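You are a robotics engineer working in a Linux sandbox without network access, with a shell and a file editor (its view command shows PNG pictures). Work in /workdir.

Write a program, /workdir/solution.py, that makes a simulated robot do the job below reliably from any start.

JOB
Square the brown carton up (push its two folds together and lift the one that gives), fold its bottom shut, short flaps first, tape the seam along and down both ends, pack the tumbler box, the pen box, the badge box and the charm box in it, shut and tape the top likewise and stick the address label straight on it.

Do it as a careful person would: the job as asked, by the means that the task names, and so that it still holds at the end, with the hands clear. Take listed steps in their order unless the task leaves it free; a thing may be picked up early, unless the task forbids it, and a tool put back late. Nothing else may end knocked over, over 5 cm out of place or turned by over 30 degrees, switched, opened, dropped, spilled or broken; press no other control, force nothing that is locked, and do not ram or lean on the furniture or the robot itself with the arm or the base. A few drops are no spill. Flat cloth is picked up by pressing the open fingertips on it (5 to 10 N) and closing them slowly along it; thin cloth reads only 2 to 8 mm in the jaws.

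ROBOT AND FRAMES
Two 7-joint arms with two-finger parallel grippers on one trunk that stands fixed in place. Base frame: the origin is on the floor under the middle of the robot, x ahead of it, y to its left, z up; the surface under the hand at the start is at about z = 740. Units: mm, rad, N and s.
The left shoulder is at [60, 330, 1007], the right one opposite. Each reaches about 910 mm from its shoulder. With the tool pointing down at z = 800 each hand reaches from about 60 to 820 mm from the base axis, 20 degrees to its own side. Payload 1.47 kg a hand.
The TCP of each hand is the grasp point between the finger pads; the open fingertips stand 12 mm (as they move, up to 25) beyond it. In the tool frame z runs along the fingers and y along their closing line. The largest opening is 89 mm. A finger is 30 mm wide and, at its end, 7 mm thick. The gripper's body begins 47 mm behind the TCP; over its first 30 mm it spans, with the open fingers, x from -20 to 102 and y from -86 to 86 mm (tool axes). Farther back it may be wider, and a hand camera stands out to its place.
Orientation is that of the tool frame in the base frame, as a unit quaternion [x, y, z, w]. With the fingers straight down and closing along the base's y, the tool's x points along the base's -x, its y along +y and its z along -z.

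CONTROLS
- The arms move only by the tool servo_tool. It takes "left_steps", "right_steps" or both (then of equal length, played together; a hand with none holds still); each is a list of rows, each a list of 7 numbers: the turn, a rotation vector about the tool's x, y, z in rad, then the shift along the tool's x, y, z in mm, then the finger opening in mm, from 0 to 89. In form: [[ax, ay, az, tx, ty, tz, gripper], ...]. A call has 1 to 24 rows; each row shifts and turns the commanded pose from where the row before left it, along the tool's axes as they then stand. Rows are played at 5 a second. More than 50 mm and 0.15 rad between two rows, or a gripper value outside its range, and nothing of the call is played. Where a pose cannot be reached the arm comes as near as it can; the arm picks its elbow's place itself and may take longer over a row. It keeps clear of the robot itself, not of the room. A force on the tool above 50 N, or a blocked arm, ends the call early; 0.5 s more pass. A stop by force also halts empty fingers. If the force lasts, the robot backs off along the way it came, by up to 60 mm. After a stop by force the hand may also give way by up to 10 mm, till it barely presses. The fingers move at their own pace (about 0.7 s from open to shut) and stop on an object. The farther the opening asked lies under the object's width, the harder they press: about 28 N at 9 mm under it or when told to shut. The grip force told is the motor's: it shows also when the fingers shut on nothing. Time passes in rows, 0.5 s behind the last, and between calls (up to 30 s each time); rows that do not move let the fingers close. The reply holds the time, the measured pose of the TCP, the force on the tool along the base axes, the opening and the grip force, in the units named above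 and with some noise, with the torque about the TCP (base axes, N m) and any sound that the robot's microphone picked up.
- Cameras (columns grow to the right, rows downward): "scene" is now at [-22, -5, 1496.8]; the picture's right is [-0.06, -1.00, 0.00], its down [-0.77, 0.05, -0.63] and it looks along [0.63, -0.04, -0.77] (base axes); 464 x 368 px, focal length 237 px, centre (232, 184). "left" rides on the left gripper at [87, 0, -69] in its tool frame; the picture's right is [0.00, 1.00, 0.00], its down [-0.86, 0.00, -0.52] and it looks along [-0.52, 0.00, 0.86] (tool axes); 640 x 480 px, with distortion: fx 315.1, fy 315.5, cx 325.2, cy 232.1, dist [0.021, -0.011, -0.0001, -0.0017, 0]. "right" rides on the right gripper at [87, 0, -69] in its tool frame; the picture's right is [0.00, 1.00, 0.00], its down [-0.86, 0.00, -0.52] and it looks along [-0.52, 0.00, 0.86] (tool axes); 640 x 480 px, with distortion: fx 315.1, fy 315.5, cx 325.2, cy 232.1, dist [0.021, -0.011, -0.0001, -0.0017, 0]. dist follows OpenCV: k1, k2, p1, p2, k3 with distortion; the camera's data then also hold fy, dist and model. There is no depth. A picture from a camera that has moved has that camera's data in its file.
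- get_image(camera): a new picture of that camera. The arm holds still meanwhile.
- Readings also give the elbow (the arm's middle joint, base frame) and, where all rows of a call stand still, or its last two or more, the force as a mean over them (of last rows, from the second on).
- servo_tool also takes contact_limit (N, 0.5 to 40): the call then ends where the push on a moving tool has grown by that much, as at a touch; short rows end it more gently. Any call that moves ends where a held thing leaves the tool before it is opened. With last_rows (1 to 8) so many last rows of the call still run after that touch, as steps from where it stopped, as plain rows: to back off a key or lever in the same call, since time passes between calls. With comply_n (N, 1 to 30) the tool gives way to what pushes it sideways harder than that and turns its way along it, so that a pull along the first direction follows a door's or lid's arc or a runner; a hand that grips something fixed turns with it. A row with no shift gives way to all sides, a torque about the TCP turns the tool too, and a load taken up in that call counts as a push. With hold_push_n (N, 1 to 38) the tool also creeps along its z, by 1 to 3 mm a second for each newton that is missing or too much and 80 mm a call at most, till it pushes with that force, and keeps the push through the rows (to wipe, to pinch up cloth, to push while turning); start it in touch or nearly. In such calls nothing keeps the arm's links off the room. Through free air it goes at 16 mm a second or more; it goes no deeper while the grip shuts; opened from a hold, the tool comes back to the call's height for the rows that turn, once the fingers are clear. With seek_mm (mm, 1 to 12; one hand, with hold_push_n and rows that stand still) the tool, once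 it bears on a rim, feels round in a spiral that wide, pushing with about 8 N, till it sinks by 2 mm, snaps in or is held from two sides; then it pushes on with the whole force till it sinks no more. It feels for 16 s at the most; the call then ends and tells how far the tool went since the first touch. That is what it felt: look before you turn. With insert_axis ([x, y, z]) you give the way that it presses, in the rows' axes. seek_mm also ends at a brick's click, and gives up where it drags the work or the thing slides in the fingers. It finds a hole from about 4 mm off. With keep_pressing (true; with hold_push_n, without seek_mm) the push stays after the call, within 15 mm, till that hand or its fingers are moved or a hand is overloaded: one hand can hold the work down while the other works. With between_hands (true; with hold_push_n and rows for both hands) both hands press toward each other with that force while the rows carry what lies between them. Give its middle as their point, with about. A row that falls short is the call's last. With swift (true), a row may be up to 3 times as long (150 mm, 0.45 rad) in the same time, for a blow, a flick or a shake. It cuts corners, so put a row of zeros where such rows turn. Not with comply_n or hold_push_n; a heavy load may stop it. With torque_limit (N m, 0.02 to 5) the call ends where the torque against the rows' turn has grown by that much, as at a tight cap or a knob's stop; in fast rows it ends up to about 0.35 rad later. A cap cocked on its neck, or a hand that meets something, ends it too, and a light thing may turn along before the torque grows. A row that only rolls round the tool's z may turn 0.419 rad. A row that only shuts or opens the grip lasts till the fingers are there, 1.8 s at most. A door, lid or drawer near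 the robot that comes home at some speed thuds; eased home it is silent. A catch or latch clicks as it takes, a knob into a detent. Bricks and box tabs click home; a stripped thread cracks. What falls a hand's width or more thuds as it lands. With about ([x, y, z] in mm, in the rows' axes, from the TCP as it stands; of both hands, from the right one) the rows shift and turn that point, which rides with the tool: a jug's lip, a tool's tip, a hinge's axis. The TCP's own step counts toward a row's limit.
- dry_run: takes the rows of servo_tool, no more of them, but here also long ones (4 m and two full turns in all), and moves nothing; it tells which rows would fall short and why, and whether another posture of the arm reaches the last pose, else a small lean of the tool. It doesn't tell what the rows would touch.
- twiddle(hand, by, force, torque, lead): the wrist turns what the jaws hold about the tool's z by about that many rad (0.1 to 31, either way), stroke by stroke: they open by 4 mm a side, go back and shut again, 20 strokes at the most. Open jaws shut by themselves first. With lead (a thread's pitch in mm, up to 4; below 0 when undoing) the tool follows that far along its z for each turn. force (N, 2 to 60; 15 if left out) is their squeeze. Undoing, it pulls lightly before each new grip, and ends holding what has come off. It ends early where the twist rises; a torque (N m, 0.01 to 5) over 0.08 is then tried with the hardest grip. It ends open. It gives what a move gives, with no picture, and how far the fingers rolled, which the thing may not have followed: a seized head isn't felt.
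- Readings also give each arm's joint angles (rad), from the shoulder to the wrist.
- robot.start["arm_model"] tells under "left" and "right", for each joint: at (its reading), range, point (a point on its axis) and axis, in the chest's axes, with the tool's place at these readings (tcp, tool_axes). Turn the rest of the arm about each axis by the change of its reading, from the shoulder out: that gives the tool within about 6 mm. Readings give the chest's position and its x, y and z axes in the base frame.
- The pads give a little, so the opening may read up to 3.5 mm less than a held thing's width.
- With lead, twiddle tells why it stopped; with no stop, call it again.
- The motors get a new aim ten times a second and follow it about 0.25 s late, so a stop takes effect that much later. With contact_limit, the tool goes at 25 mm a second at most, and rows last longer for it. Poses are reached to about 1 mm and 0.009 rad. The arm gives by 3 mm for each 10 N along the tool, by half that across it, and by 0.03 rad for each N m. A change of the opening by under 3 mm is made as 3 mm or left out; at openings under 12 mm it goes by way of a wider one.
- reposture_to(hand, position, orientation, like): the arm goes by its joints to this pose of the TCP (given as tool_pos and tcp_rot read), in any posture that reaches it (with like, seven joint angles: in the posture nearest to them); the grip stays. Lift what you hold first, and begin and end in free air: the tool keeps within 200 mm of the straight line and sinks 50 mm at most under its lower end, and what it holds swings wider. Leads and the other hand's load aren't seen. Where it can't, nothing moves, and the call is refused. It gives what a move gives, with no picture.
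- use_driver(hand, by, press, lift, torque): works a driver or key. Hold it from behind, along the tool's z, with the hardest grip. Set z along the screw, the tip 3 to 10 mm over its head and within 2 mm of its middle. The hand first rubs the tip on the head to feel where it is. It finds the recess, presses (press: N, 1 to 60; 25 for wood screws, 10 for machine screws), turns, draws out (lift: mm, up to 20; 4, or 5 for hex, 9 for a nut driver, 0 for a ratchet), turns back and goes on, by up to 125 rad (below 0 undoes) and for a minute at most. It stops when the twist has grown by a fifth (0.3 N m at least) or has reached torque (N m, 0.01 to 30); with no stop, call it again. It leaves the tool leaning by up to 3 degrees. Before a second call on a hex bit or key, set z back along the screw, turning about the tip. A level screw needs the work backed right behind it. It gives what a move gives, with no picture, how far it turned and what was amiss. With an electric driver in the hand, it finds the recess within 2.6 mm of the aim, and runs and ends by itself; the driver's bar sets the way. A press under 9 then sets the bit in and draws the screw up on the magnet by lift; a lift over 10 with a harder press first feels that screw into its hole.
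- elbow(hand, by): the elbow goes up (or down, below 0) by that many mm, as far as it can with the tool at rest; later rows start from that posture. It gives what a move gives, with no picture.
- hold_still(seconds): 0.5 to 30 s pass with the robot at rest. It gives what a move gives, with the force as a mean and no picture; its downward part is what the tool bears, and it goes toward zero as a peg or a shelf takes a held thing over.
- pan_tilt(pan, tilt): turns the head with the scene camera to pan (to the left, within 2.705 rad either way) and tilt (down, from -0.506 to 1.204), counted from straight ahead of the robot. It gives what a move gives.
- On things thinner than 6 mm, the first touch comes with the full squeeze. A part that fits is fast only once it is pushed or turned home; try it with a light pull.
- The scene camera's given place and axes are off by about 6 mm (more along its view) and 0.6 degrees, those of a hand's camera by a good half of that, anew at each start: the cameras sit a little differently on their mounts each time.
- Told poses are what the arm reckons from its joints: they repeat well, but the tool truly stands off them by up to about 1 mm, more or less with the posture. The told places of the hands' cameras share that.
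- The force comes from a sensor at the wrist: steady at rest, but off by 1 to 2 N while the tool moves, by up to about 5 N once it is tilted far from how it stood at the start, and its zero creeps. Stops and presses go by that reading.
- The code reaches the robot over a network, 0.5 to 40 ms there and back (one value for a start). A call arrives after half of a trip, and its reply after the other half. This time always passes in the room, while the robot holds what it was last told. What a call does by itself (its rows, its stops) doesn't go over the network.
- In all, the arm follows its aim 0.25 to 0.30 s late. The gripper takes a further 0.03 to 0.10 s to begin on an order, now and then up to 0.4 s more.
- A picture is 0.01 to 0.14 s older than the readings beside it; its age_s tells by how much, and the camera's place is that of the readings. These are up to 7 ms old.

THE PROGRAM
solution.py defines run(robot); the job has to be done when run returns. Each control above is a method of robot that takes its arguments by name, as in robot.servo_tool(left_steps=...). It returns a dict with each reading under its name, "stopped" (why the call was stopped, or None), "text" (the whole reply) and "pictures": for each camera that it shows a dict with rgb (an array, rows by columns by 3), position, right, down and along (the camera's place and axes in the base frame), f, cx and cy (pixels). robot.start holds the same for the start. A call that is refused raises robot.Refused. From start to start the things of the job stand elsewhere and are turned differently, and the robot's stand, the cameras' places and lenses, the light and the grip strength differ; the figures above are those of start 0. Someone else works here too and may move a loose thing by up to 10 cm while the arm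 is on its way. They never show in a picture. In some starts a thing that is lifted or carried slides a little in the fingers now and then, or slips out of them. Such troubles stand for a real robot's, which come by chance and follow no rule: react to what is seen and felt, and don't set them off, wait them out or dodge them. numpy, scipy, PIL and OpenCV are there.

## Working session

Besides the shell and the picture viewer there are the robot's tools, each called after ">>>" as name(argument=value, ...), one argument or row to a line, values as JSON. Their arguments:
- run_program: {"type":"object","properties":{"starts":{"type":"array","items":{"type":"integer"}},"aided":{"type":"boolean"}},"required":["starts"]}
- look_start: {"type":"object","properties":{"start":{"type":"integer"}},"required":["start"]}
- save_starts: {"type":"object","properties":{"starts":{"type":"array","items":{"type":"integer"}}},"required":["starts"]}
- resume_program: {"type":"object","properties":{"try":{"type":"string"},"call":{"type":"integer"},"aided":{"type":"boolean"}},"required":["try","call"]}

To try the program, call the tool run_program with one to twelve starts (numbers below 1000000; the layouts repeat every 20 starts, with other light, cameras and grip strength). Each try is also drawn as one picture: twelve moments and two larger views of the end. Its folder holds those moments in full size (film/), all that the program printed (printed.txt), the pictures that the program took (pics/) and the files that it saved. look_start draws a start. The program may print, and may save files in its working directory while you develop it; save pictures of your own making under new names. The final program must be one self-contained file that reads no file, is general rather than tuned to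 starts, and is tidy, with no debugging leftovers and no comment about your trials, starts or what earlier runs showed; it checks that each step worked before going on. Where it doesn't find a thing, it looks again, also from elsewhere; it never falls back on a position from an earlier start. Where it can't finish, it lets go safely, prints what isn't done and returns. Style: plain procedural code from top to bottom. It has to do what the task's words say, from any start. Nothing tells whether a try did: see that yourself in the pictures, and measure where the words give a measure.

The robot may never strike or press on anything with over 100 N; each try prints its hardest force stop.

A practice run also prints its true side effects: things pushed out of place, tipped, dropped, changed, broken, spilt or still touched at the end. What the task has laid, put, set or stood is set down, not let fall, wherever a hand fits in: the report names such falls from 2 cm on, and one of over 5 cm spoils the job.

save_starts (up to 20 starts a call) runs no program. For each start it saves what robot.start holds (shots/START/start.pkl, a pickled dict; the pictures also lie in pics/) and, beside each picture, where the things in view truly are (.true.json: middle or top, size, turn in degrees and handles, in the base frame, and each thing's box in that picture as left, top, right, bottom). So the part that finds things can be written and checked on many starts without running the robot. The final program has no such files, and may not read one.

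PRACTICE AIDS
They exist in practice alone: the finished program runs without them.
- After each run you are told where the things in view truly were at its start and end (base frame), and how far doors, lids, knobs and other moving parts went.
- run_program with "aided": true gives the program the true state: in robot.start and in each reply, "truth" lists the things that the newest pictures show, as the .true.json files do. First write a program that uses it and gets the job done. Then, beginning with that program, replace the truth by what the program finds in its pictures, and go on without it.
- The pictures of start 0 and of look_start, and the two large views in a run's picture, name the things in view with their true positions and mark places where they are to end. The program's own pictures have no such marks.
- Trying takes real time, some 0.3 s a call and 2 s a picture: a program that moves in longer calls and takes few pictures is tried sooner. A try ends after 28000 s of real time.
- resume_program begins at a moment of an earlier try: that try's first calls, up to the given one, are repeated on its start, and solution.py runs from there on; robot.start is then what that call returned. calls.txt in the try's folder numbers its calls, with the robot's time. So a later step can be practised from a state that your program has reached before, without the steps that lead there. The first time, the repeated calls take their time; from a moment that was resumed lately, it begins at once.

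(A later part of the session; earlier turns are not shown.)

```bash
cd /workdir; cat src/p4_boxes.py
```

```text
# ---------------------------------------------------------------- carrying boxes

def grip_on(box, grasp, wider=0):
    """A grasp is the camera's side from the box's heading, the lean and the shift toward that side."""
    side, lean, shift = grasp
    toward = heading(box['turn'] + side)
    axes = frame(-Z * cos(lean) - toward * sin(lean), toward)
    width = box['size'][int(side % 180 == 0)]
    tips = box['at'] + shift * toward + (max(4, box['size'][2] - 32) + 15 * abs(sin(lean))) * Z
    return opened(tips_at(tips, axes, width), min(89, width + wider))


def over(pose, height=110):
    return shifted(pose, -height * pose[1][:, 2])


def grasps_of(box):
    for side in (0, 180, 90, 270):
        length, width = box['size'][:2] if side % 180 == 0 else box['size'][1::-1]
        if width < 75:
            for shift in (0, -30, 30, -55, 55) if length > 100 else (0,):
                for lean in (0, -15, 15, -30, -42):
                    yield side, lean, shift


def grip_room(hand, name, box, grasp):
    """The clearance of a grasp from all other things, or 0 if it is beyond the arm."""
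    pose = grip_on(box, grasp, 22)
    if not 300 < max(stretch(hand, pose), stretch(hand, over(pose))) < 700:
        return 0
    return clearance([over(pose, height) for height in (0, 25, 50, 80, 110)], others(name))


def grip_path(box, grasp):
    return [over(grip_on(box, grasp, 22)), grip_on(box, grasp, 22)]


def packing_grasps(name, box):
    """In the carton the camera has to point inward, and the hand has to lean away from the end wall."""
    lean, handy = (0, 70) if box['size'][0] > 100 else (15, -15)
    sides = (0, 180, 90, 270) if box['size'][0] == box['size'][1] else (0, 180)
    grasps = [(side, lean, 0) for side in sides if grip_room('right', name, box, (side, lean, 0)) > 7]
    return sorted(grasps, key=lambda grasp: abs(wrap(box['turn'] + grasp[0] - handy)))


def is_free(name, goal):
    body, (near, left) = points_of(goal), state['table']
    return body[:, 0].min() > near + 20 and body[:, 1].max() < left - 20 and gaps(body, others(name)).min() > 25


def hemmed_in(name, box):
    """Whether the carton, once it stands at the work place, would keep both hands from gripping a box."""
    carton = [block(state['work place'], WORK_TURN, (LENGTH, WIDTH, 188))]
    return gaps(points_of(box), carton).min() < 75 and not any(
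        grip_room(hand, name, box, grasp) > 10 and clearance(filled_in(grip_path(box, grasp)), carton) > 10
        for hand in HANDS for grasp in grasps_of(box))


def plan_move(name):
    """A hand, a grasp and a free place outside the room for the work, within the right hand's reach if possible."""
    box, (near, left) = things[name], state['table']
    options = [(grip_room(hand, name, box, grasp), hand, grasp) for hand in HANDS for grasp in grasps_of(box)]
    options = sorted((option for option in options if option[0] > 5),
                     key=lambda option: abs(option[2][1]) / 10 + abs(option[2][2]) / 20 - min(option[0], 15))
    goals = [block((x, y), turn, box['size']) for x in np.arange(near + 60, near + 430, 30)
             for y in np.arange(-150, left - 60, 30) for turn in range(0, 180, 30)]
    goals.sort(key=lambda goal: abs(np.linalg.norm((goal['at'] - shoulder('right'))[:2]) - 560))
    fallback = None
    for goal in goals if options else []:
        if not is_free(name, goal) or gaps(state['work room'], [goal]).min() < 20 or hemmed_in(name, goal):
            continue
        handy = packing_grasps(name, goal)
        for _, hand, grasp in options[:12] if handy or not fallback else []:
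            if (grip_room(hand, name, goal, grasp) > 10 and reachable(hand, grip_path(box, grasp))
                    and reachable(hand, grip_path(goal, grasp))):
                fallback = hand, grasp, goal
                if handy:
                    return fallback
                break
    return fallback


def plan_slide(name):
    """A hand and the path of its fingertips, on top of a box that cannot be gripped, to a place where it can."""
    box = things[name]
    room = min(8, gaps(points_of(box), others(name)).min() - 1)
    for shift in [distance * heading(toward) for distance in (40, 80, 120, 160, 200) for toward in range(60, 301, 15)]:
        goal = dict(box, at=box['at'] + shift)
        if (not is_free(name, goal) or gaps(points_of(box) + np.linspace(0, shift, 9)[:, None], others(name)).min() < room
                or max(grip_room(hand, name, goal, grasp) for hand in HANDS for grasp in grasps_of(goal)) < 18):
            continue
        options = []
        for hand, lean, aside, camera in itertools.product(HANDS, (15, 30, 45), (0, -35, 35), (0, 90, -90)):
            outward = bearing(box['at'] - shoulder(hand)) + aside
            axes = frame(heading(outward) * sin(lean) - Z * cos(lean), heading(outward + camera))
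            first = tips_on(box['at'] + box['size'][2] * Z, Z, axes, 0)
            path = [shifted(first, 30 * Z), first, shifted(first, shift)]
            if max(stretch(hand, pose) for pose in path) < 700:
                options.append((clearance(filled_in(path), others(name)), hand, path))
        for room_for_hand, hand, path in sorted(options, key=lambda option: -min(option[0], 25))[:4]:
            if room_for_hand > 6 and reachable(hand, path):
                return hand, path
    raise RuntimeError('the %s cannot be reached or has no free place' % name)


def seize(hand, name, grasp, onward):
    """Takes a box after a last look at it. False if it was not there or did not stay in the jaws."""
    box = things[name]
    make_way(hand, grip_on(box, grasp), *onward)
    insist(travel(hand, *grip_path(box, grasp)))
    found = spot(picture(hand), name)
    if not found or found['form'] != box['form'] or np.linalg.norm(found['at'] - box['at']) > 15:
        return False
    period = 90 if box['size'][0] == box['size'][1] else 180
    if found['clear']:
        box.update(at=found['at'], turn=box['turn'] + wrap(found['turn'] - box['turn'], period))
    grip, width = grip_on(box, grasp, 22), grip_on(box, grasp)[2]
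    if not (go(hand, over(grip), over(grip, 25 + box['size'][2] / 2), step=25) or go(hand, grip, contact_limit=8)):
        set_jaws(hand, width - 9)
        grip = opened(grip, width - 9)
        if holds(hand, width) and not go(hand, over(grip, 20), step=7) and not go(hand, over(grip)) and holds(hand, width):
            state['load'][hand] = (points_of(things.pop(name)) - grip[0]) @ grip[1]
            return True
    set_jaws(hand, min(89, width + 22))
    back_off(hand, over(aim(hand)))
    return False


def holds(hand, width):
    return abs(reading(hand, 'width') + 1 - width) < 5 and reading(hand, 'finger_force') > 8


def lower(hand, pose):
    """Lowers what the hand holds till it stands. Gives how far above the pose that was."""
    if not go(hand, shifted(pose, 12 * Z), contact_limit=5):
        go(hand, shifted(pose, -36 * Z), step=1.5, contact_limit=4)
    return measured(hand)[0][2] - pose[0][2]


def release(hand, opening):
    set_jaws(hand, min(89, opening))
    state['load'][hand] = ()


def carry(name, hand, grasp, goal, entry, slack):
    """Carries a box to a place, which it comes down to from the height entry.

    If it is stopped more than slack above that place, it goes back to where it stood.
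    """
    source, width = things[name], grip_on(goal, grasp)[2]
    place = grip_on(goal, grasp, -9)
    above = shifted(place, (entry - goal['at'][2]) * Z)
    if not seize(hand, name, grasp, [above]):
        return
    if (travel(hand, above, place) or not holds(hand, width) or lower(hand, place) > slack) and holds(hand, width):
        back_off(hand, raised(hand, aim(hand), above[0][2]))
        goal, place = source, grip_on(source, grasp, -9)
        above = shifted(place, 70 * Z)
        insist(travel(hand, above, place))
        lower(hand, place)
    release(hand, width + 9)
    back_off(hand, shifted(aim(hand), max(0, above[0][2] + 40 - aim(hand)[0][2]) * Z))
    things[name] = dict(goal, form=source['form'])


def move_aside(name):
    plan = plan_move(name)
    if plan:
        carry(name, *plan, TABLE + 70, 18)
    else:
        hand, (above, first, last) = plan_slide(name)
        make_way(hand, first, last)
        insist(travel(hand, above, first, last))
        bear_down(hand, first, 7)
        go(hand, shifted(aim(hand), last[0] - first[0]), step=8)
        back_off(hand, shifted(aim(hand), 30 * Z))
        things[name]['at'] = things[name]['at'] + last[0] - first[0]
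    find(name)


def clear_work_room(points):
    """Moves the boxes that stand in the room which the next steps need."""
    state['work room'] = points[points[:, 2] < TABLE + 90]
    for _ in range(10):
        in_the_way = [name for name in BOXES if gaps(state['work room'], [things[name]]).min() < 8 or hemmed_in(name, things[name])]
        if not in_the_way:
            return
        move_aside(in_the_way[0])
    raise RuntimeError('the boxes could not be moved out of the way')


# ---------------------------------------------------------------- packing

def in_carton(along, across, height):
    """A point from the carton's middle: along its seam, across it away from the robot, and at a height."""
    carton = things['carton']
    return point(carton['at'] + along * heading(carton['turn']) + across * heading(carton['turn'] - 90), height)


def push_to_near_wall():
    """Slides the tumbler box from the middle of the carton to its near wall, which makes room for the others."""
    along, across = heading(things['carton']['turn']), heading(things['carton']['turn'] - 90)
    path = [tips_at(in_carton(-33, place, height), frame(-Z * cos(tilt) + across * sin(tilt), along), 0)
            for place, height, tilt in ((52, 960, 20), (52, 810, 20), (52, 785, 20), (42, 782, 14), (34, 778, 6),
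                                        (26, 772, 0), (15, 770, -5), (0, 770, -8), (-17, 770, -8), (-8, 775, -4), (0, 980, 0))]
    insist(travel('right', *path))
    if not go('right', path[1], step=15) and not go('right', path[2], contact_limit=6):
        go('right', *path[3:-2], step=5, contact_limit=10)
        back_off('right', path[-2])
    back_off('right', shifted(aim('right'), (1005 - aim('right')[0][2]) * Z))


def inside(name):
    """Whether a box shows within the carton's walls, seen from above."""
    view = look('right', in_carton(0, 0, TABLE + 187), 260)
    floor = np.array([[in_carton(along, across, TABLE + 40) for along in range(-120, 121, 4)] for across in range(-84, 85, 4)])
    return 16 * sample(view, coloured(view, name), floor).sum() > 500


def pack(name, along, height):
    """Sets a box down in the carton; the long ones go to its right end and the small ones to its left."""
    across = {'tumbler box': -4, 'pen box': 12}.get(name, 0)
    for _ in range(8):
        box = things[name]
        if box['size'][2] > 60:
            raise RuntimeError('the %s stands on end' % name)
        grasp = next((grasp for grasp in packing_grasps(name, box) if reachable('right', grip_path(box, grasp))), None)
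        if grasp is None:
            move_aside(name)
            continue
        goal = dict(box, at=in_carton(along, across, height), turn=things['carton']['turn'] - 180 * (along > 0) - grasp[0])
        carry(name, 'right', grasp, goal, TABLE + 220, TABLE + 102 - height - box['size'][2])
        if inside(name):
            return things.pop(name)
        things[name] = box
        find_carton()
        find(name)
    raise RuntimeError('the %s could not be packed' % name)


def pack_boxes():
    floor = TABLE + 7
    state['work room'] = points_of(dict(things['carton'], size=things['carton']['size'] + 20))
    pack('tumbler box', -33, floor)
    push_to_near_wall()
    pack('pen box', -33, floor)
    badge = pack('badge box', 82, floor)
    pack('charm box', 74, floor + badge['size'][2])
    find_carton()
```

```bash
cd /workdir; cat src/p5_carton.py src/p7_label.py src/p8_run.py
```

```text
# ---------------------------------------------------------------- squaring the carton up

STAND_TURN, WORK_TURN = 92, 120
INVERTED, UPRIGHT = TABLE + 188.5, TABLE + 105.5       # the shut upper face, standing on the top flaps and on the bottom


def fixed_things():
    return others('carton', *BOXES)


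def erecting_pose(carton, hand, angle, squeeze, sink=0):
    """The left fingertips push the fold that stays down; the right ones lift the other fold, then pull its corner over."""
    along = heading(carton['turn'])
    lean = np.clip(angle - 25, 0, 48) if hand == 'left' else np.clip((angle - 20) * 0.6, 0, 38)
    axes = frame(-Z * cos(lean) - along * sin(lean), heading(carton['turn'] - 90))
    inward = -SIDE[hand] * (along * cos(lean) - Z * sin(lean))
    fold = 208 - 170 * (1 - cos(min(angle, 90)))
    if hand == 'left':
        height = 2.4 + 14 * sin(lean)
        bulge = (3.5 - max(0, height - 3.5) * cos(angle)) / sin(angle) if angle > 25 else 0
        return carton['at'] + (fold - squeeze + bulge) * along + height * Z - 7 * inward - 25 * axes[:, 2], axes, 0
    corner = (fold - 240 - 170 * cos(angle) - 3.5 * sin(angle) + squeeze) * along + (5 + 170 * sin(angle) - sink) * Z
    return carton['at'] + corner - 12 * inward - 15.5 * axes[:, 2], axes, 0


def erecting_path(carton, hand):
    path = [erecting_pose(carton, hand, angle, 0) for angle in (2, 30, 60, 90) + (110, 130) * (hand == 'right')]
    first = erecting_pose(carton, hand, 2, -10)
    return [shifted(first, 50 * Z), first] + path


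def squeeze_pose(hand, place, turn, roll, pitch, half):
    """The open fingertips bear on an end wall, half from the place; roll is about the line between the hands."""
    outward = SIDE[hand] * heading(turn)
    up = spin(heading(turn), roll) @ Z
    axes = frame(-outward * cos(pitch) - up * sin(pitch), up)
    return place + half * outward - 22.5 * axes[:, 2] + 12 * np.sign(pitch) * (up - axes[:, 0]), axes, 45


def air_place():
    return point(state['work place'] + [-35, 10, 0], TABLE + 215)


def standing_stages(place, turn):
    """A quarter turn that stands the lying tube on its top flaps; it is gripped 29.5 mm off its middle."""
    goal = point(state['work place'] + 29.5 * heading(STAND_TURN - 90) - 20 * X, TABLE + 136)
    return ([(point(place, TABLE + height), turn, -40, 25) for height in (118, 190)]
            + [(air_place(), STAND_TURN, roll, 25) for roll in (-40, -10, 20, 50)]
            + [(goal + height * Z, STAND_TURN, 50, 25) for height in (60, 0)])


def swivelling_stages(place, turn):
    """Turns the standing carton to the heading in which both arms can work on it."""
    return [(point(at, TABLE + height), toward, 0, 35) for at, height, toward in (
        (place, 136, turn), (place, 166, turn), (state['work place'], 166, WORK_TURN), (state['work place'], 136, WORK_TURN))]


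def flipping_stages(place, turn):
    """A half turn from the top flaps onto the taped bottom."""
    goal = point(state['work place'], TABLE + 73)
    return ([(point(place, TABLE + height), turn, 180, -35) for height in (116, 166)]
            + [(air_place(), 100, roll, np.interp(roll, [0, 40, 140, 180], [35, 20, -20, -35])) for roll in range(180, -1, -10)]
            + [(goal + height * Z, WORK_TURN, 0, 35) for height in (80, 0)])


def room_at_work_place():
    """Points that the carton and the hands take up low over the table at the work place."""
    place = state['work place']
    flip = flipping_stages(place, WORK_TURN)
    ends = [flip[0], flip[-1], standing_stages(place, WORK_TURN)[-1]]
    hands = swept([squeeze_pose(hand, *stage, half) for hand in HANDS for stage in ends for half in (115, 150)])
    return np.vstack([hands, points_of(block(place, WORK_TURN, (LENGTH + 20, WIDTH + 20, 187))),
                      points_of(block(place - 20 * X, STAND_TURN, (LENGTH + 20, WIDTH + 20, 187))),
                      points_of(block(air_place(), 100, (LENGTH, 160, 30))) + 35 * Z])


def choose_work_place():
    costs = {}
    for x in range(470, 571, 10):
        for y in range(-260, -149, 10):
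            state['work place'] = point((x, y), TABLE)
            room = gaps(room_at_work_place(), fixed_things()).min()
            too_far = stretch('right', squeeze_pose('right', point((x, y), INVERTED + 50), WORK_TURN, 0, 42, 150)) - 690
            costs[x, y] = np.hypot(x - 505, y + 230) + 10 * max(0, 25 - room, too_far, state['table'][0] + 125 - x)
    state['work place'] = point(min(costs, key=costs.get), TABLE)


def tube_of(carton):
    return carton['at'] - 85 * heading(carton['turn'])


def room_for_erecting(carton):
    grips = [squeeze_pose(hand, *standing_stages(tube_of(carton), carton['turn'])[0], half) for hand in HANDS for half in (115, 150)]
    return swept(filled_in(erecting_path(carton, 'left')) + filled_in(erecting_path(carton, 'right')) + grips)


def can_erect(carton, margin):
    stages = standing_stages(tube_of(carton), carton['turn'])
    return (gaps(room_for_erecting(carton), fixed_things()).min() > 3
            and all(on_table(erecting_pose(carton, hand, 2, 0)[0], 20) and reachable(hand, erecting_path(carton, hand), margin)
                    and reachable(hand, [squeeze_pose(hand, *stage, 115) for stage in stages], margin) for hand in HANDS))


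def dragging_paths(way):
    """For each hand, the poses of fingertips that press on the flat carton all the way, as far apart as can be."""
    choices = {hand: [] for hand in HANDS}
    for hand in HANDS:
        for local in [np.array([a, b, 8]) for a in range(-180, 181, 60) for b in range(-110, 111, 55)]:
            places = [stage['at'] + spin(Z, stage['turn']) @ local for stage in way]
            side = unit(point(np.mean(places, axis=0) - shoulder(hand), 0))
            path = [tips_on(place, Z, frame(-Z + 0.45 * side, side), 0) for place in places]
            if (all(on_table(place, 25) and 320 < stretch(hand, pose) < 670 for place, pose in zip(places, path))
                    and clearance(path, fixed_things()) > 15):
                choices[hand].append(path)
    pairs = [(min(a[0][1] - b[0][1] for a, b in zip(left, right)), left, right) for left in choices['left'] for right in choices['right']]
    pairs = [pair for pair in pairs if pair[0] > 150]
    best = max(pairs, key=lambda pair: np.linalg.norm(pair[1][0][0] - pair[2][0][0]), default=None)
    return best and dict(zip(HANDS, best[1:]))


def plan_drag(carton):
    """The shortest slide and turn to a place where the carton can be squared up, else a part of that turn."""
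    near = state['table'][0]
    turns = sorted({carton['turn'] + np.clip(wrap(turn - carton['turn']), -70, 70) for turn in range(70, 121, 10)})
    goals = [block((x, y), turn, FLAT) for x in np.arange(near + 130, near + 280, 20) for y in range(-360, -139, 20) for turn in turns]
    goals.sort(key=lambda goal: np.linalg.norm(goal['at'] - carton['at']) + 2 * abs(goal['turn'] - carton['turn']))
    room = min(15, gaps(points_of(carton), fixed_things()).min() - 1)
    for margin, goal in itertools.product((0.15, 0.1), goals):
        way = [block(carton['at'] + share * (goal['at'] - carton['at']), carton['turn'] + share * (goal['turn'] - carton['turn']), FLAT)
               for share in np.linspace(0, 1, 9)]
        if gaps(np.vstack([points_of(stage) for stage in way]), fixed_things()).min() < room:
            continue
        paths = dragging_paths(way)
        if paths and (abs(goal['turn'] - 95) > 30 or all(can_erect(dict(goal, turn=goal['turn'] + more), margin) for more in (8, -8, 0))):
            return way, paths
    raise RuntimeError('the flat carton cannot be brought within reach of both hands')


def line_up_carton():
    """Clears the room for the work, and drags the flat carton round if it lies badly for the two hands."""
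    for drags in range(6):
        carton = things['carton']
        if can_erect(carton, 0.08 if drags else 0.15):
            clear_work_room(np.vstack([room_at_work_place(), room_for_erecting(carton), points_of(carton)]))
            return
        way, paths = plan_drag(carton)
        clear_work_room(np.vstack([room_at_work_place(), room_for_erecting(way[-1]), *map(points_of, way)]))
        for hand in HANDS:
            insist(travel(hand, shifted(paths[hand][0], 30 * Z), *paths[hand]))
        for hand in HANDS:
            bear_down(hand, paths[hand][0], 13)
        move({hand: [shifted(pose, aim(hand)[0] - paths[hand][0][0]) for pose in paths[hand]] for hand in HANDS}, step=10)
        for hand in HANDS:
            back_off(hand, shifted(aim(hand), 100 * Z))
        find_flat_carton()
    raise RuntimeError('the flat carton could not be lined up')


def lying_form(angle):
    """The tube on its long wall, with its short walls raised by that angle."""
    shift = -170 * cos(angle) * X
    bottom = cuboid((LENGTH, 272, 0)) - shift / 2
    return (LENGTH + abs(shift[0]), 272, WIDTH), [(np.vstack([bottom, bottom + shift + WIDTH * sin(angle) * Z]), 1)]


def raise_fold(carton):
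    """Pushes the two folds together and lifts the right one; False if it did not come up."""
    def pose_of(hand, *stage):
        return erecting_pose(carton, hand, *stage)
    for hand in HANDS:
        insist(travel(hand, *erecting_path(carton, hand)))
    stopped = (both(pose_of, (2, -10), contact_limit=10)
               or both(pose_of, (2, 8), (2.5, 16), (3.5, 16), (5, 15), (7, 13), (10, 10), (14, 7), (20, 5), step=4))
    if not stopped and force('right') @ heading(carton['turn']) < -2.5:
        return not both(pose_of, *[(angle, 4 if angle < 70 else 3) for angle in range(30, 91, 10)], step=12)
    for hand in HANDS:
        back_off(hand, shifted(aim(hand), 20 * SIDE[hand] * heading(carton['turn'])), shifted(aim(hand), 120 * Z))
    return False


def square_up():
    for _ in range(4):
        line_up_carton()
        carton = things['carton']
        find_flat_carton()
        if np.linalg.norm(things['carton']['at'] - carton['at']) < 15:
            carton = things['carton']
            if raise_fold(carton):
                break
            find_flat_carton()
    else:
        raise RuntimeError('the carton did not open')
    along = heading(carton['turn'])
    things['carton'] = block(tube_of(carton), carton['turn'], (LENGTH, 272, WIDTH))
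    go('right', erecting_pose(carton, 'right', 90, 3, 3))
    back_off('left', shifted(aim('left'), 10 * along + 25 * Z), shifted(aim('left'), 110 * along + 200 * Z))
    go('right', *[erecting_pose(carton, 'right', angle, 1, 3) for angle in (100, 110, 120, 129)], step=10)
    wait(15)       # the creases take a set while they are bent past square
    go('right', *[erecting_pose(carton, 'right', angle, -2, -2) for angle in range(120, 69, -10)], step=12)
    back_off('right', shifted(aim('right'), 60 * Z - 50 * along))
    angles = (90, 80, 100, 68, 50, 10)
    state['carton forms'] = [lying_form(angle) for angle in angles]
    find('carton')
    things['carton']['turn'] = 90 + wrap(things['carton']['turn'] - 90, 180)
    if angles[things['carton']['form']] < 60:
        raise RuntimeError('the carton did not stay square')


def turn_carton(stages, form):
    """Squeezes the carton between both hands, carries it through the stages and sets it down."""
    def pose_of(hand, stage, half=115, height=0):
        return shifted(squeeze_pose(hand, *stage, half), height * Z)
    bring_both(pose_of, (stages[0], 150, 15), *[(stage,) for stage in stages], (stages[-1], 150, 15))
    insist(both(pose_of, (stages[0], 140)) or both(pose_of, (stages[0],), step=4))
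    state['carton held'] = min(SIDE[hand] * force(hand) @ heading(stages[0][1]) for hand in HANDS) > 7
    if not state['carton held']:
        raise RuntimeError('the hands found no hold on the carton')
    insist(both(pose_of, *[(stage,) for stage in stages[1:-1]], (stages[-1], 115, 18), step=20, twist=5))
    both(pose_of, (stages[-1], 115, -4), step=2, contact_limit=4)
    release_carton()
    state['carton forms'] = [form]
    things['carton'] = block(*stages[-1][:2], form[0])


def release_carton():
    line = unit(point(aim('left')[0] - aim('right')[0], 0))
    for distance, step in ((14, 3), (22, 20)):
        move({hand: [shifted(aim(hand), distance * SIDE[hand] * line)] for hand in HANDS}, step=step)
    state['carton held'] = False


def find_carton():
    view = find('carton')
    things['carton']['turn'] = WORK_TURN + wrap(things['carton']['turn'] - WORK_TURN, 180)
    return view


def stand_carton():
    size = (LENGTH, WIDTH, 271)
    open_tube = size, [(cuboid(size), 1), (cuboid((LENGTH - 7, WIDTH - 7, 0)), 0)]
    turn_carton(standing_stages(things['carton']['at'], things['carton']['turn']), open_tube)
    turn_carton(swivelling_stages(state['work place'] - 20 * X, STAND_TURN), open_tube)
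    find_carton()
    true_up_camera()


def flip_carton():
    turn_carton(flipping_stages(things['carton']['at'], things['carton']['turn']), solid((LENGTH, WIDTH, 188)))
    find_carton()


# ---------------------------------------------------------------- folding the flaps

def pitched(outward, pitch):
    """Tool axes for a hand that comes from outward, pointing down by pitch, with its camera up."""
    return frame(-outward * cos(pitch) - Z * sin(pitch), Z * cos(pitch) - outward * sin(pitch))


def fold_short_flaps(top):
    """Both hands bend the short flaps past level and hold them there, so that they stay low."""
    def pose_of(hand, angle, gap=0):
        outward = SIDE[hand] * heading(things['carton']['turn'])
        along, normal = Z * cos(angle) - outward * sin(angle), outward * cos(angle) + Z * sin(angle)
        place = in_carton(121.7 * SIDE[hand], 0, top - 5.5) + 55 * along + (1.75 + gap) * normal
        return tips_on(place, normal, pitched(outward, np.interp(angle, [0, 90, 135], [42, 50, 62])), 50)
    bring_both(pose_of, (0, 25), (0,), (45,), (90,), (110,), (50,), (40, 100))
    stopped = both(pose_of, (0, 5)) or both(pose_of, *[(angle,) for angle in range(10, 91, 10)], step=12)
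    down = not stopped and all(force(hand)[2] < 14 for hand in HANDS)
    if down:
        both(pose_of, (100,), (110,), step=5, contact_limit=8)
        wait(12)
    both(pose_of, *[(angle, 3) for angle in range(100, 49, -10)], step=12)
    both(pose_of, (40, 100))
    if not down:
        raise RuntimeError('the short flaps would not go down')


def edge_pose(hand, top, angle, lift=0):
    """The fingertips bear on the free edge of a long flap: the left ones on the near flap, the right ones on the far one."""
    along, across = heading(things['carton']['turn']), heading(things['carton']['turn'] - 90)
    place, lean = (100, -0.65) if hand == 'left' else (-40, 0.2)
    depth = np.interp(angle, [0, 3, 8, 20, 30, 45, 60, 90], [2.5, 5, 7, 7, 5, 3.2, 2.5, 2])
    edge = in_carton(place, -SIDE[hand] * (86.7 - 85 * sin(angle) + 1.75 * cos(angle)), top - 1.8 + 85 * cos(angle) + 1.75 * sin(angle))
    return tips_on(edge + (lift - depth) * Z, Z, frame(-Z + lean * along, across), 0)


def fold_long_flaps(top):
    """While the right hand keeps the short flaps down, the left folds the near flap; then the right folds the far one."""
    angles = (0, 3, 8, 14, 20, 30, 45, 60, 75, 90)
    paths = {hand: [edge_pose(hand, top, 0, 15)] + [edge_pose(hand, top, angle) for angle in angles] for hand in HANDS}
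    keep_down = [(in_carton(0, 35, top + height), frame(-Z, heading(things['carton']['turn'] - 90)), 89) for height in (125, 50, 1.5)]
    insist(travel('right', *keep_down, keep_down[0], *paths['right']))
    insist(travel('left', *paths['left']))
    insist(go('right', keep_down[1]) or go('right', keep_down[2], step=8))
    for hand in HANDS:
        insist(go(hand, *paths[hand], step=6))
        if force(hand)[2] > 15:
            raise RuntimeError('a long flap would not go down')
        if hand == 'left':
            back_off('right', opened(keep_down[0], 40), edge_pose('right', top, 0, 25))
        wait(5)
        back_off(hand, *[edge_pose(hand, top, angle, 6) for angle in (80, 65, 50, 40)], edge_pose(hand, top, 40, 70))


def folded_form(top):
    """The carton with its long flaps sprung half open again."""
    height = top - TABLE
    flaps = [np.vstack([cuboid((240, 0, 0), (0, 87 * side), height), cuboid((240, 0, 0), (0, 20 * side), height + 52)])
             for side in (-1, 1)]
    return (LENGTH, WIDTH, height + 60), [(part, 1) for part in [cuboid((LENGTH, WIDTH, height - 2))] + flaps]


def fold_flaps(top):
    fold_short_flaps(top)
    fold_long_flaps(top)
    state['carton forms'] = [folded_form(top)]
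    find_carton()


# ---------------------------------------------------------------- the label

def pinch_pose(tips, pointing, pitch, camera_side, opening):
    """The jaws one above the other, with the fingers pointing that way and down by pitch."""
    axes = frame(heading(pointing) * cos(pitch) - Z * sin(pitch), heading(pointing + 90 * camera_side))
    return tips - 25 * axes[:, 2], axes, opening


def laying_pose(camera_side, height, pitch, back=0, opening=0):
    return pinch_pose(in_carton(42 + back, 41, UPRIGHT + height), things['carton']['turn'] - 180, pitch, camera_side, opening)


def take_label():
    """Pinches the end of the label that stands out over its block; gives the side on which the camera then is."""
    for _ in range(4):
        find('label block')
        stand = things['label block']
        pointing = wrap(stand['turn'], 180)
        end = stand['at'] + 90 * Z - 42 * heading(pointing)
        paths = {side: [pinch_pose(end - back * heading(pointing), pointing, 0, side, 24) for back in (50, 0)] for side in (-1, 1)}
        sides = [side for side in paths if clearance(paths[side], others('label block')) > 10 and reachable('left', paths[side])]
        if not sides:
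            break
        ready, pinch = paths[sides[0]]
        insist(travel('left', ready, pinch))
        if go('left', pinch, step=10, contact_limit=6):
            back_off('left', ready)
            continue
        set_jaws('left', 0)
        go('left', opened(shifted(pinch, 50 * Z), 0), step=5)
        state['load']['left'] = np.array([[x, y, 125] for x in (-38, 38) for y in (-50, 50)])
        return sides[0]
    raise RuntimeError('the label could not be taken')


def label_on_carton():
    """Where the label lies on the carton, seen from above, or None."""
    view = look('right', in_carton(0, 0, UPRIGHT), 280)
    found = match(view, 'label', [[(cuboid((*LABEL, 0), foot=UPRIGHT - TABLE), 1)]], in_carton(0, 41, TABLE), [things['carton']['turn']])
    return found if found['seen'] > 0.3 and gaps(found['at'][None] + Z, [things['carton']])[0] < 0 else None


def lay_label(side):
    """Lowers the label till its free end lies on the carton, and draws the jaws off its other end."""
    make_way('left', laying_pose(side, 100, 38))
    insist(travel('left', laying_pose(side, 100, 38), laying_pose(side, 16, 38), laying_pose(side, 16, 42, 50)))
    insist(go('left', laying_pose(side, 16, 38), step=8))
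    go('left', laying_pose(side, 17, 42, 0, 10))
    go('left', laying_pose(side, 17, 42, 50, 10), step=5)
    state['load']['left'] = ()
    back_off('left', shifted(aim('left'), 80 * Z))


def rub_label(label):
    """Presses it on all over, from its middle outward."""
    lengthwise = heading(things['carton']['turn'] + wrap(label['turn'] - things['carton']['turn'], 180))
    poses = [tips_on(point(label['at'] + along * lengthwise, UPRIGHT), Z, pitched(lengthwise, 65), opening)
             for opening in (14, 50) for along in (0, -24, -48, 24, 48)]
    make_way('left', *poses)
    insist(travel('left', shifted(poses[0], 15 * Z), *poses))
    for pose in poses:
        insist(go('left', shifted(pose, 15 * Z)))
        bear_down('left', shifted(pose, -3 * Z), 9)
        back_off('left', shifted(pose, 15 * Z))
    back_off('left', shifted(aim('left'), 80 * Z))


def stick_label():
    for _ in range(3):
        lay_label(take_label())
        label = label_on_carton()
        if label:
            rub_label(label)
            label = label_on_carton()
            if not label or abs(wrap(label['turn'] - things['carton']['turn'], 90)) > 6:
                raise RuntimeError('the label does not lie straight on the carton')
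            return
    raise RuntimeError('the label did not stay on the carton')


# ---------------------------------------------------------------- the job

def let_go():
    """Sets down whatever is still held and takes both hands away."""
    if state.get('carton held'):
        move({hand: [shifted(aim(hand), (TABLE + 60 - aim(hand)[0][2]) * Z)] for hand in HANDS}, contact_limit=5)
        release_carton()
    if 'gun home' in state and len(state['load']['right']):
        lay_gun_down()
    for hand in HANDS:
        if len(state['load'][hand]):
            lower(hand, shifted(aim(hand), (TABLE + 50 - aim(hand)[0][2]) * Z))
            release(hand, reading(hand, 'width') + 12)
        back_off(hand, raised(hand, aim(hand), 1020))
        park(hand)


def run(robot):
    begin(robot)
    steps = [('finding the things', survey), ('choosing a place to work', choose_work_place),
             ('squaring the carton up', square_up), ('standing it on its top flaps', stand_carton),
             ('folding the bottom', fold_flaps, INVERTED), ('taping the bottom', tape_seam, INVERTED),
             ('turning the carton over', flip_carton), ('packing the boxes', pack_boxes),
             ('folding the top', fold_flaps, UPRIGHT), ('taping the top', tape_seam, UPRIGHT),
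             ('sticking the label on', stick_label)]
    try:
        while steps:
            steps[0][1](*steps[0][2:])
            steps.pop(0)
        print('The carton is packed, taped and labelled.')
    except (RuntimeError, robot.Refused) as trouble:
        print('Stopped: %s. Not done: %s.' % (trouble, ', '.join(step[0] for step in steps)))
    try:
        let_go()
    except (RuntimeError, robot.Refused) as trouble:
        print('The hands could not be parked: %s.' % trouble)
```

```bash
cd /workdir; cat src/d0_debug.py src/mk.sh src/rs.sh; ls dev runs | head -150; nproc
```

```text
# ---------------------------------------------------------------- development only
import json, time, sys, traceback
np.set_printoptions(precision=1, suppress=True, linewidth=200)
LOG = open('log.txt', 'w')
TRUE = {}
def log(*a):
    print('%.0f' % state['readings'].get('clock', 0), *a, file=LOG, flush=True)
def save(camera, name):
    c = state['robot'].get_image(camera=camera)['pictures'][camera]
    cv2.imwrite(name + '.png', c['rgb'][..., ::-1])
    json.dump({k: (v.tolist() if hasattr(v, 'tolist') else v) for k, v in c.items() if k != 'rgb'}, open(name + '.json', 'w'))
_move, _change_posture, _spot, _picture = move, change_posture, spot, picture
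def caller():
    f = sys._getframe(2); names = []
    while f and len(names) < 2:
        if f.f_code.co_name not in ('go', 'move', '<lambda>', 'both', 'wrapped', '<listcomp>'): names.append(f.f_code.co_name)
        f = f.f_back
    return '<'.join(names)
def move(paths, *a, **k):
    r = _move(paths, *a, **k)
    log(caller(), *['%s %s F%s w%.1f' % (h[0], measured(h)[0].round().astype(int), force(h), reading(h, 'width')) + (' g%.0f' % reading(h, 'finger_force') if 'gun home' in state and h == 'right' else '') for h in paths], state['sounds'][-1].strip().split('\n')[0][:40], ('STOP ' + r[:110]) if r else '')
    if r and 'short' in r: log('   joints', [reading(h, 'joint angles').round(2).tolist() for h in paths], [p[-1][0] for p in paths.values()], state['readings']['text'].split('head pan')[-1][20:250].strip())
    return r
def change_posture(hand, path, tried):
    q = reading(hand, 'joint angles'); r = _change_posture(hand, path, tried); log('POSTURE', hand, q, reading(hand, 'joint angles'), r or ''); return r
COUNT = [0]
def picture(camera):
    robot = state['robot']
    class Spy:
        def get_image(self, camera):
            r = robot.get_image(camera=camera); c = r['pictures'][camera]; COUNT[0] += 1; name = 'v%02d' % COUNT[0]
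            cv2.imwrite(name + '.png', c['rgb'][..., ::-1])
            json.dump(dict({k: (v.tolist() if hasattr(v, 'tolist') else v) for k, v in c.items() if k != 'rgb'}, camera=camera, white=state['white'][camera].tolist()), open(name + '.json', 'w'))
            TRUE.clear(); TRUE.update({t['name'].replace('brown carton ', ''): t for t in r.get('truth', [])})
            return r
    state['robot'] = Spy()
    try: return _picture(camera)
    finally: state['robot'] = robot
def spot(view, name):
    f = _spot(view, name); t = TRUE.get({'gun': 'blue tape gun'}.get(name, name)); s = ''
    if t and 'centre' in t: s = 'true %s %s' % (t['centre'], t['yaw'])
    if name == 'carton' and 'left wall' in TRUE and 'right wall' in TRUE and 'brown carton' in TRUE:
        s = 'true %s %s ' % ((np.array(TRUE['left wall']['centre']) + TRUE['right wall']['centre']) / 2, TRUE['brown carton']['yaw'] + 180) + ' '.join('%s=%.0f' % (''.join(w[0] if w != 'back' else 'k' for w in n.split()), t['now']) for n, t in sorted(TRUE.items()) if 'now' in t)
    log('SPOT v%02d' % COUNT[0], name, f and '%s %.1f form %d %s' % (f['at'][:2], f['turn'], f['form'], 'clear' if f['clear'] else 'UNCLEAR'), s)
    return f
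_hub = hub_in_hand
def hub_in_hand():
    r = _hub(); t = TRUE.get('blue tape gun'); s = ''
    if t:
        place, axes, _ = measured('right'); plane = axes @ spin(Y, -GUN_TILT) @ spin(X, 90)
        s = 'true centre %s handle %s' % ((t['centre'] - place) @ plane, (np.array(t['handles'][0]) - place) @ plane)
    log('HUB v%02d' % COUNT[0], r, s); return r
def traced(f):
    def wrapped(*a, **k):
        log('==', f.__name__, *[x for x in a if isinstance(x, (str, int, float, tuple)) and len(str(x)) < 40])
        try: r = f(*a, **k)
        except Exception as e: log('RAISED', f.__name__, repr(e)[:200]); raise
        if isinstance(r, (bool, np.bool_, float)): log('   ->', f.__name__, r if isinstance(r, (bool, np.bool_)) else round(r, 1))
        if f.__name__ in KEEP: dump(f.__name__)
        return r
    return wrapped
KEEP = ('survey', 'choose_work_place', 'square_up', 'stand_carton', 'fold_flaps', 'tape_seam', 'flip_carton', 'pack_boxes', 'pack', 'stick_label')
def dump(name):
    wait(0.5)
    d = {k: v for k, v in state.items() if k not in ('robot', 'readings', 'sounds', 'work room', 'fixtures')}
    import pickle; pickle.dump((d, things, state['fixtures']), open('at%04.0f_%s.pkl' % (state['readings']['clock'], name), 'wb'))
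for n in KEEP + ('plan_drag', 'raise_fold', 'turn_carton', 'true_up_camera', 'fold_short_flaps', 'fold_long_flaps', 'bridge_flaps', 'take_gun', 'run_tape', 'poise_gun', 'lay_gun_down', 'keep_gun_at_home', 'hold_beside_seam', 'roll', 'lift_gun', 'move_aside', 'carry', 'seize', 'lower', 'bear_down', 'inside', 'can_follow', 'tape_share', 'is_taped', 'lay_label', 'rub_label', 'push_to_near_wall', 'take_label', 'let_go'):
    globals()[n] = traced(globals()[n])

def restore(robot, data):
    import pickle, base64
    d, t, f = pickle.loads(base64.b64decode(data))
    state.update(d); state.update(robot=robot, readings=dict(robot.start), sounds=[], fixtures=f); things.update(t)
    state['work room'] = np.zeros((1, 3))
_match = match
def match(view, name, *a):
    f = _match(view, name, *a)
    if name == 'label': log('LABEL v%02d' % COUNT[0], f, TRUE.get('address label'))
    return f
#!/bin/bash
cd /workdir/src; cat "$@" > ../solution.py; python3 -m py_compile ../solution.py; python3 undefined.py ../solution.py; date
#!/bin/bash
# usage: rs.sh try pklprefix body.py   -> builds a solution.py that goes on from that dump; prints the call number
cd /workdir/src; pk=$(ls ../runs/$1/at$2_*.pkl | head -1)
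echo "DUMP = '$(base64 -w0 $pk)'" > ../tmp/dump.py
./mk.sh p[1-8]_*.py d0_debug.py ../tmp/dump.py $3
t=$((10#$2)); grep hold_still ../runs/$1/calls.txt | awk -v t=$t '($2-t)^2<0.6'
dev:
all.sh
base0.py
chk.sh
cs.py
e1.py
e10.py
e11.py
e12.py
e13.py
e14.py
e15.py
e16.py
e17.py
e18.py
e19.py
e2.py
e20.py
e21.py
e22.py
e23.py
e24.py
e3.py
e4.py
e5.py
e6.py
e7.py
e8.py
e9.py
fake.py
g1.py
g2.py
g3.py
g4.py
g5.py
geo.py
k1.py
k2.py
k3.py
k4.py
k5.py
k6.py
k7.py
k8.py
k9.py
kin.py
kin2.py
lay.py
lib.py
maps.py
mont.py
off.py
r1.py
r2.py
r3.py
t.py
v1.py
v2.py
v3.py
w1.py
w2.py
w3.py
w4.py
w5.py
world.py

runs:
002_start1
003_start0
004_start0
005_start0
006_start0
007_start0
008_start0
009_start0
010_start0
011_start0
012_start0
013_start0
014_start0
015_start0
016_start0
017_start0
018_start0
019_start0
020_start0
021_start0
022_start0
022_start20
022_start40
022_start60
023_start0
024_start0
025_start0
026_start0
027_start0
028_start0
029_start0
030_start0
031_start0
031_start12
031_start18
031_start2
031_start3
031_start6
032_start0
032_start3
032_start7
033_start3
034_start3
035_start3
036_start3
037_start3
038_start1
038_start12
038_start14
038_start4
038_start5
038_start9
2
```

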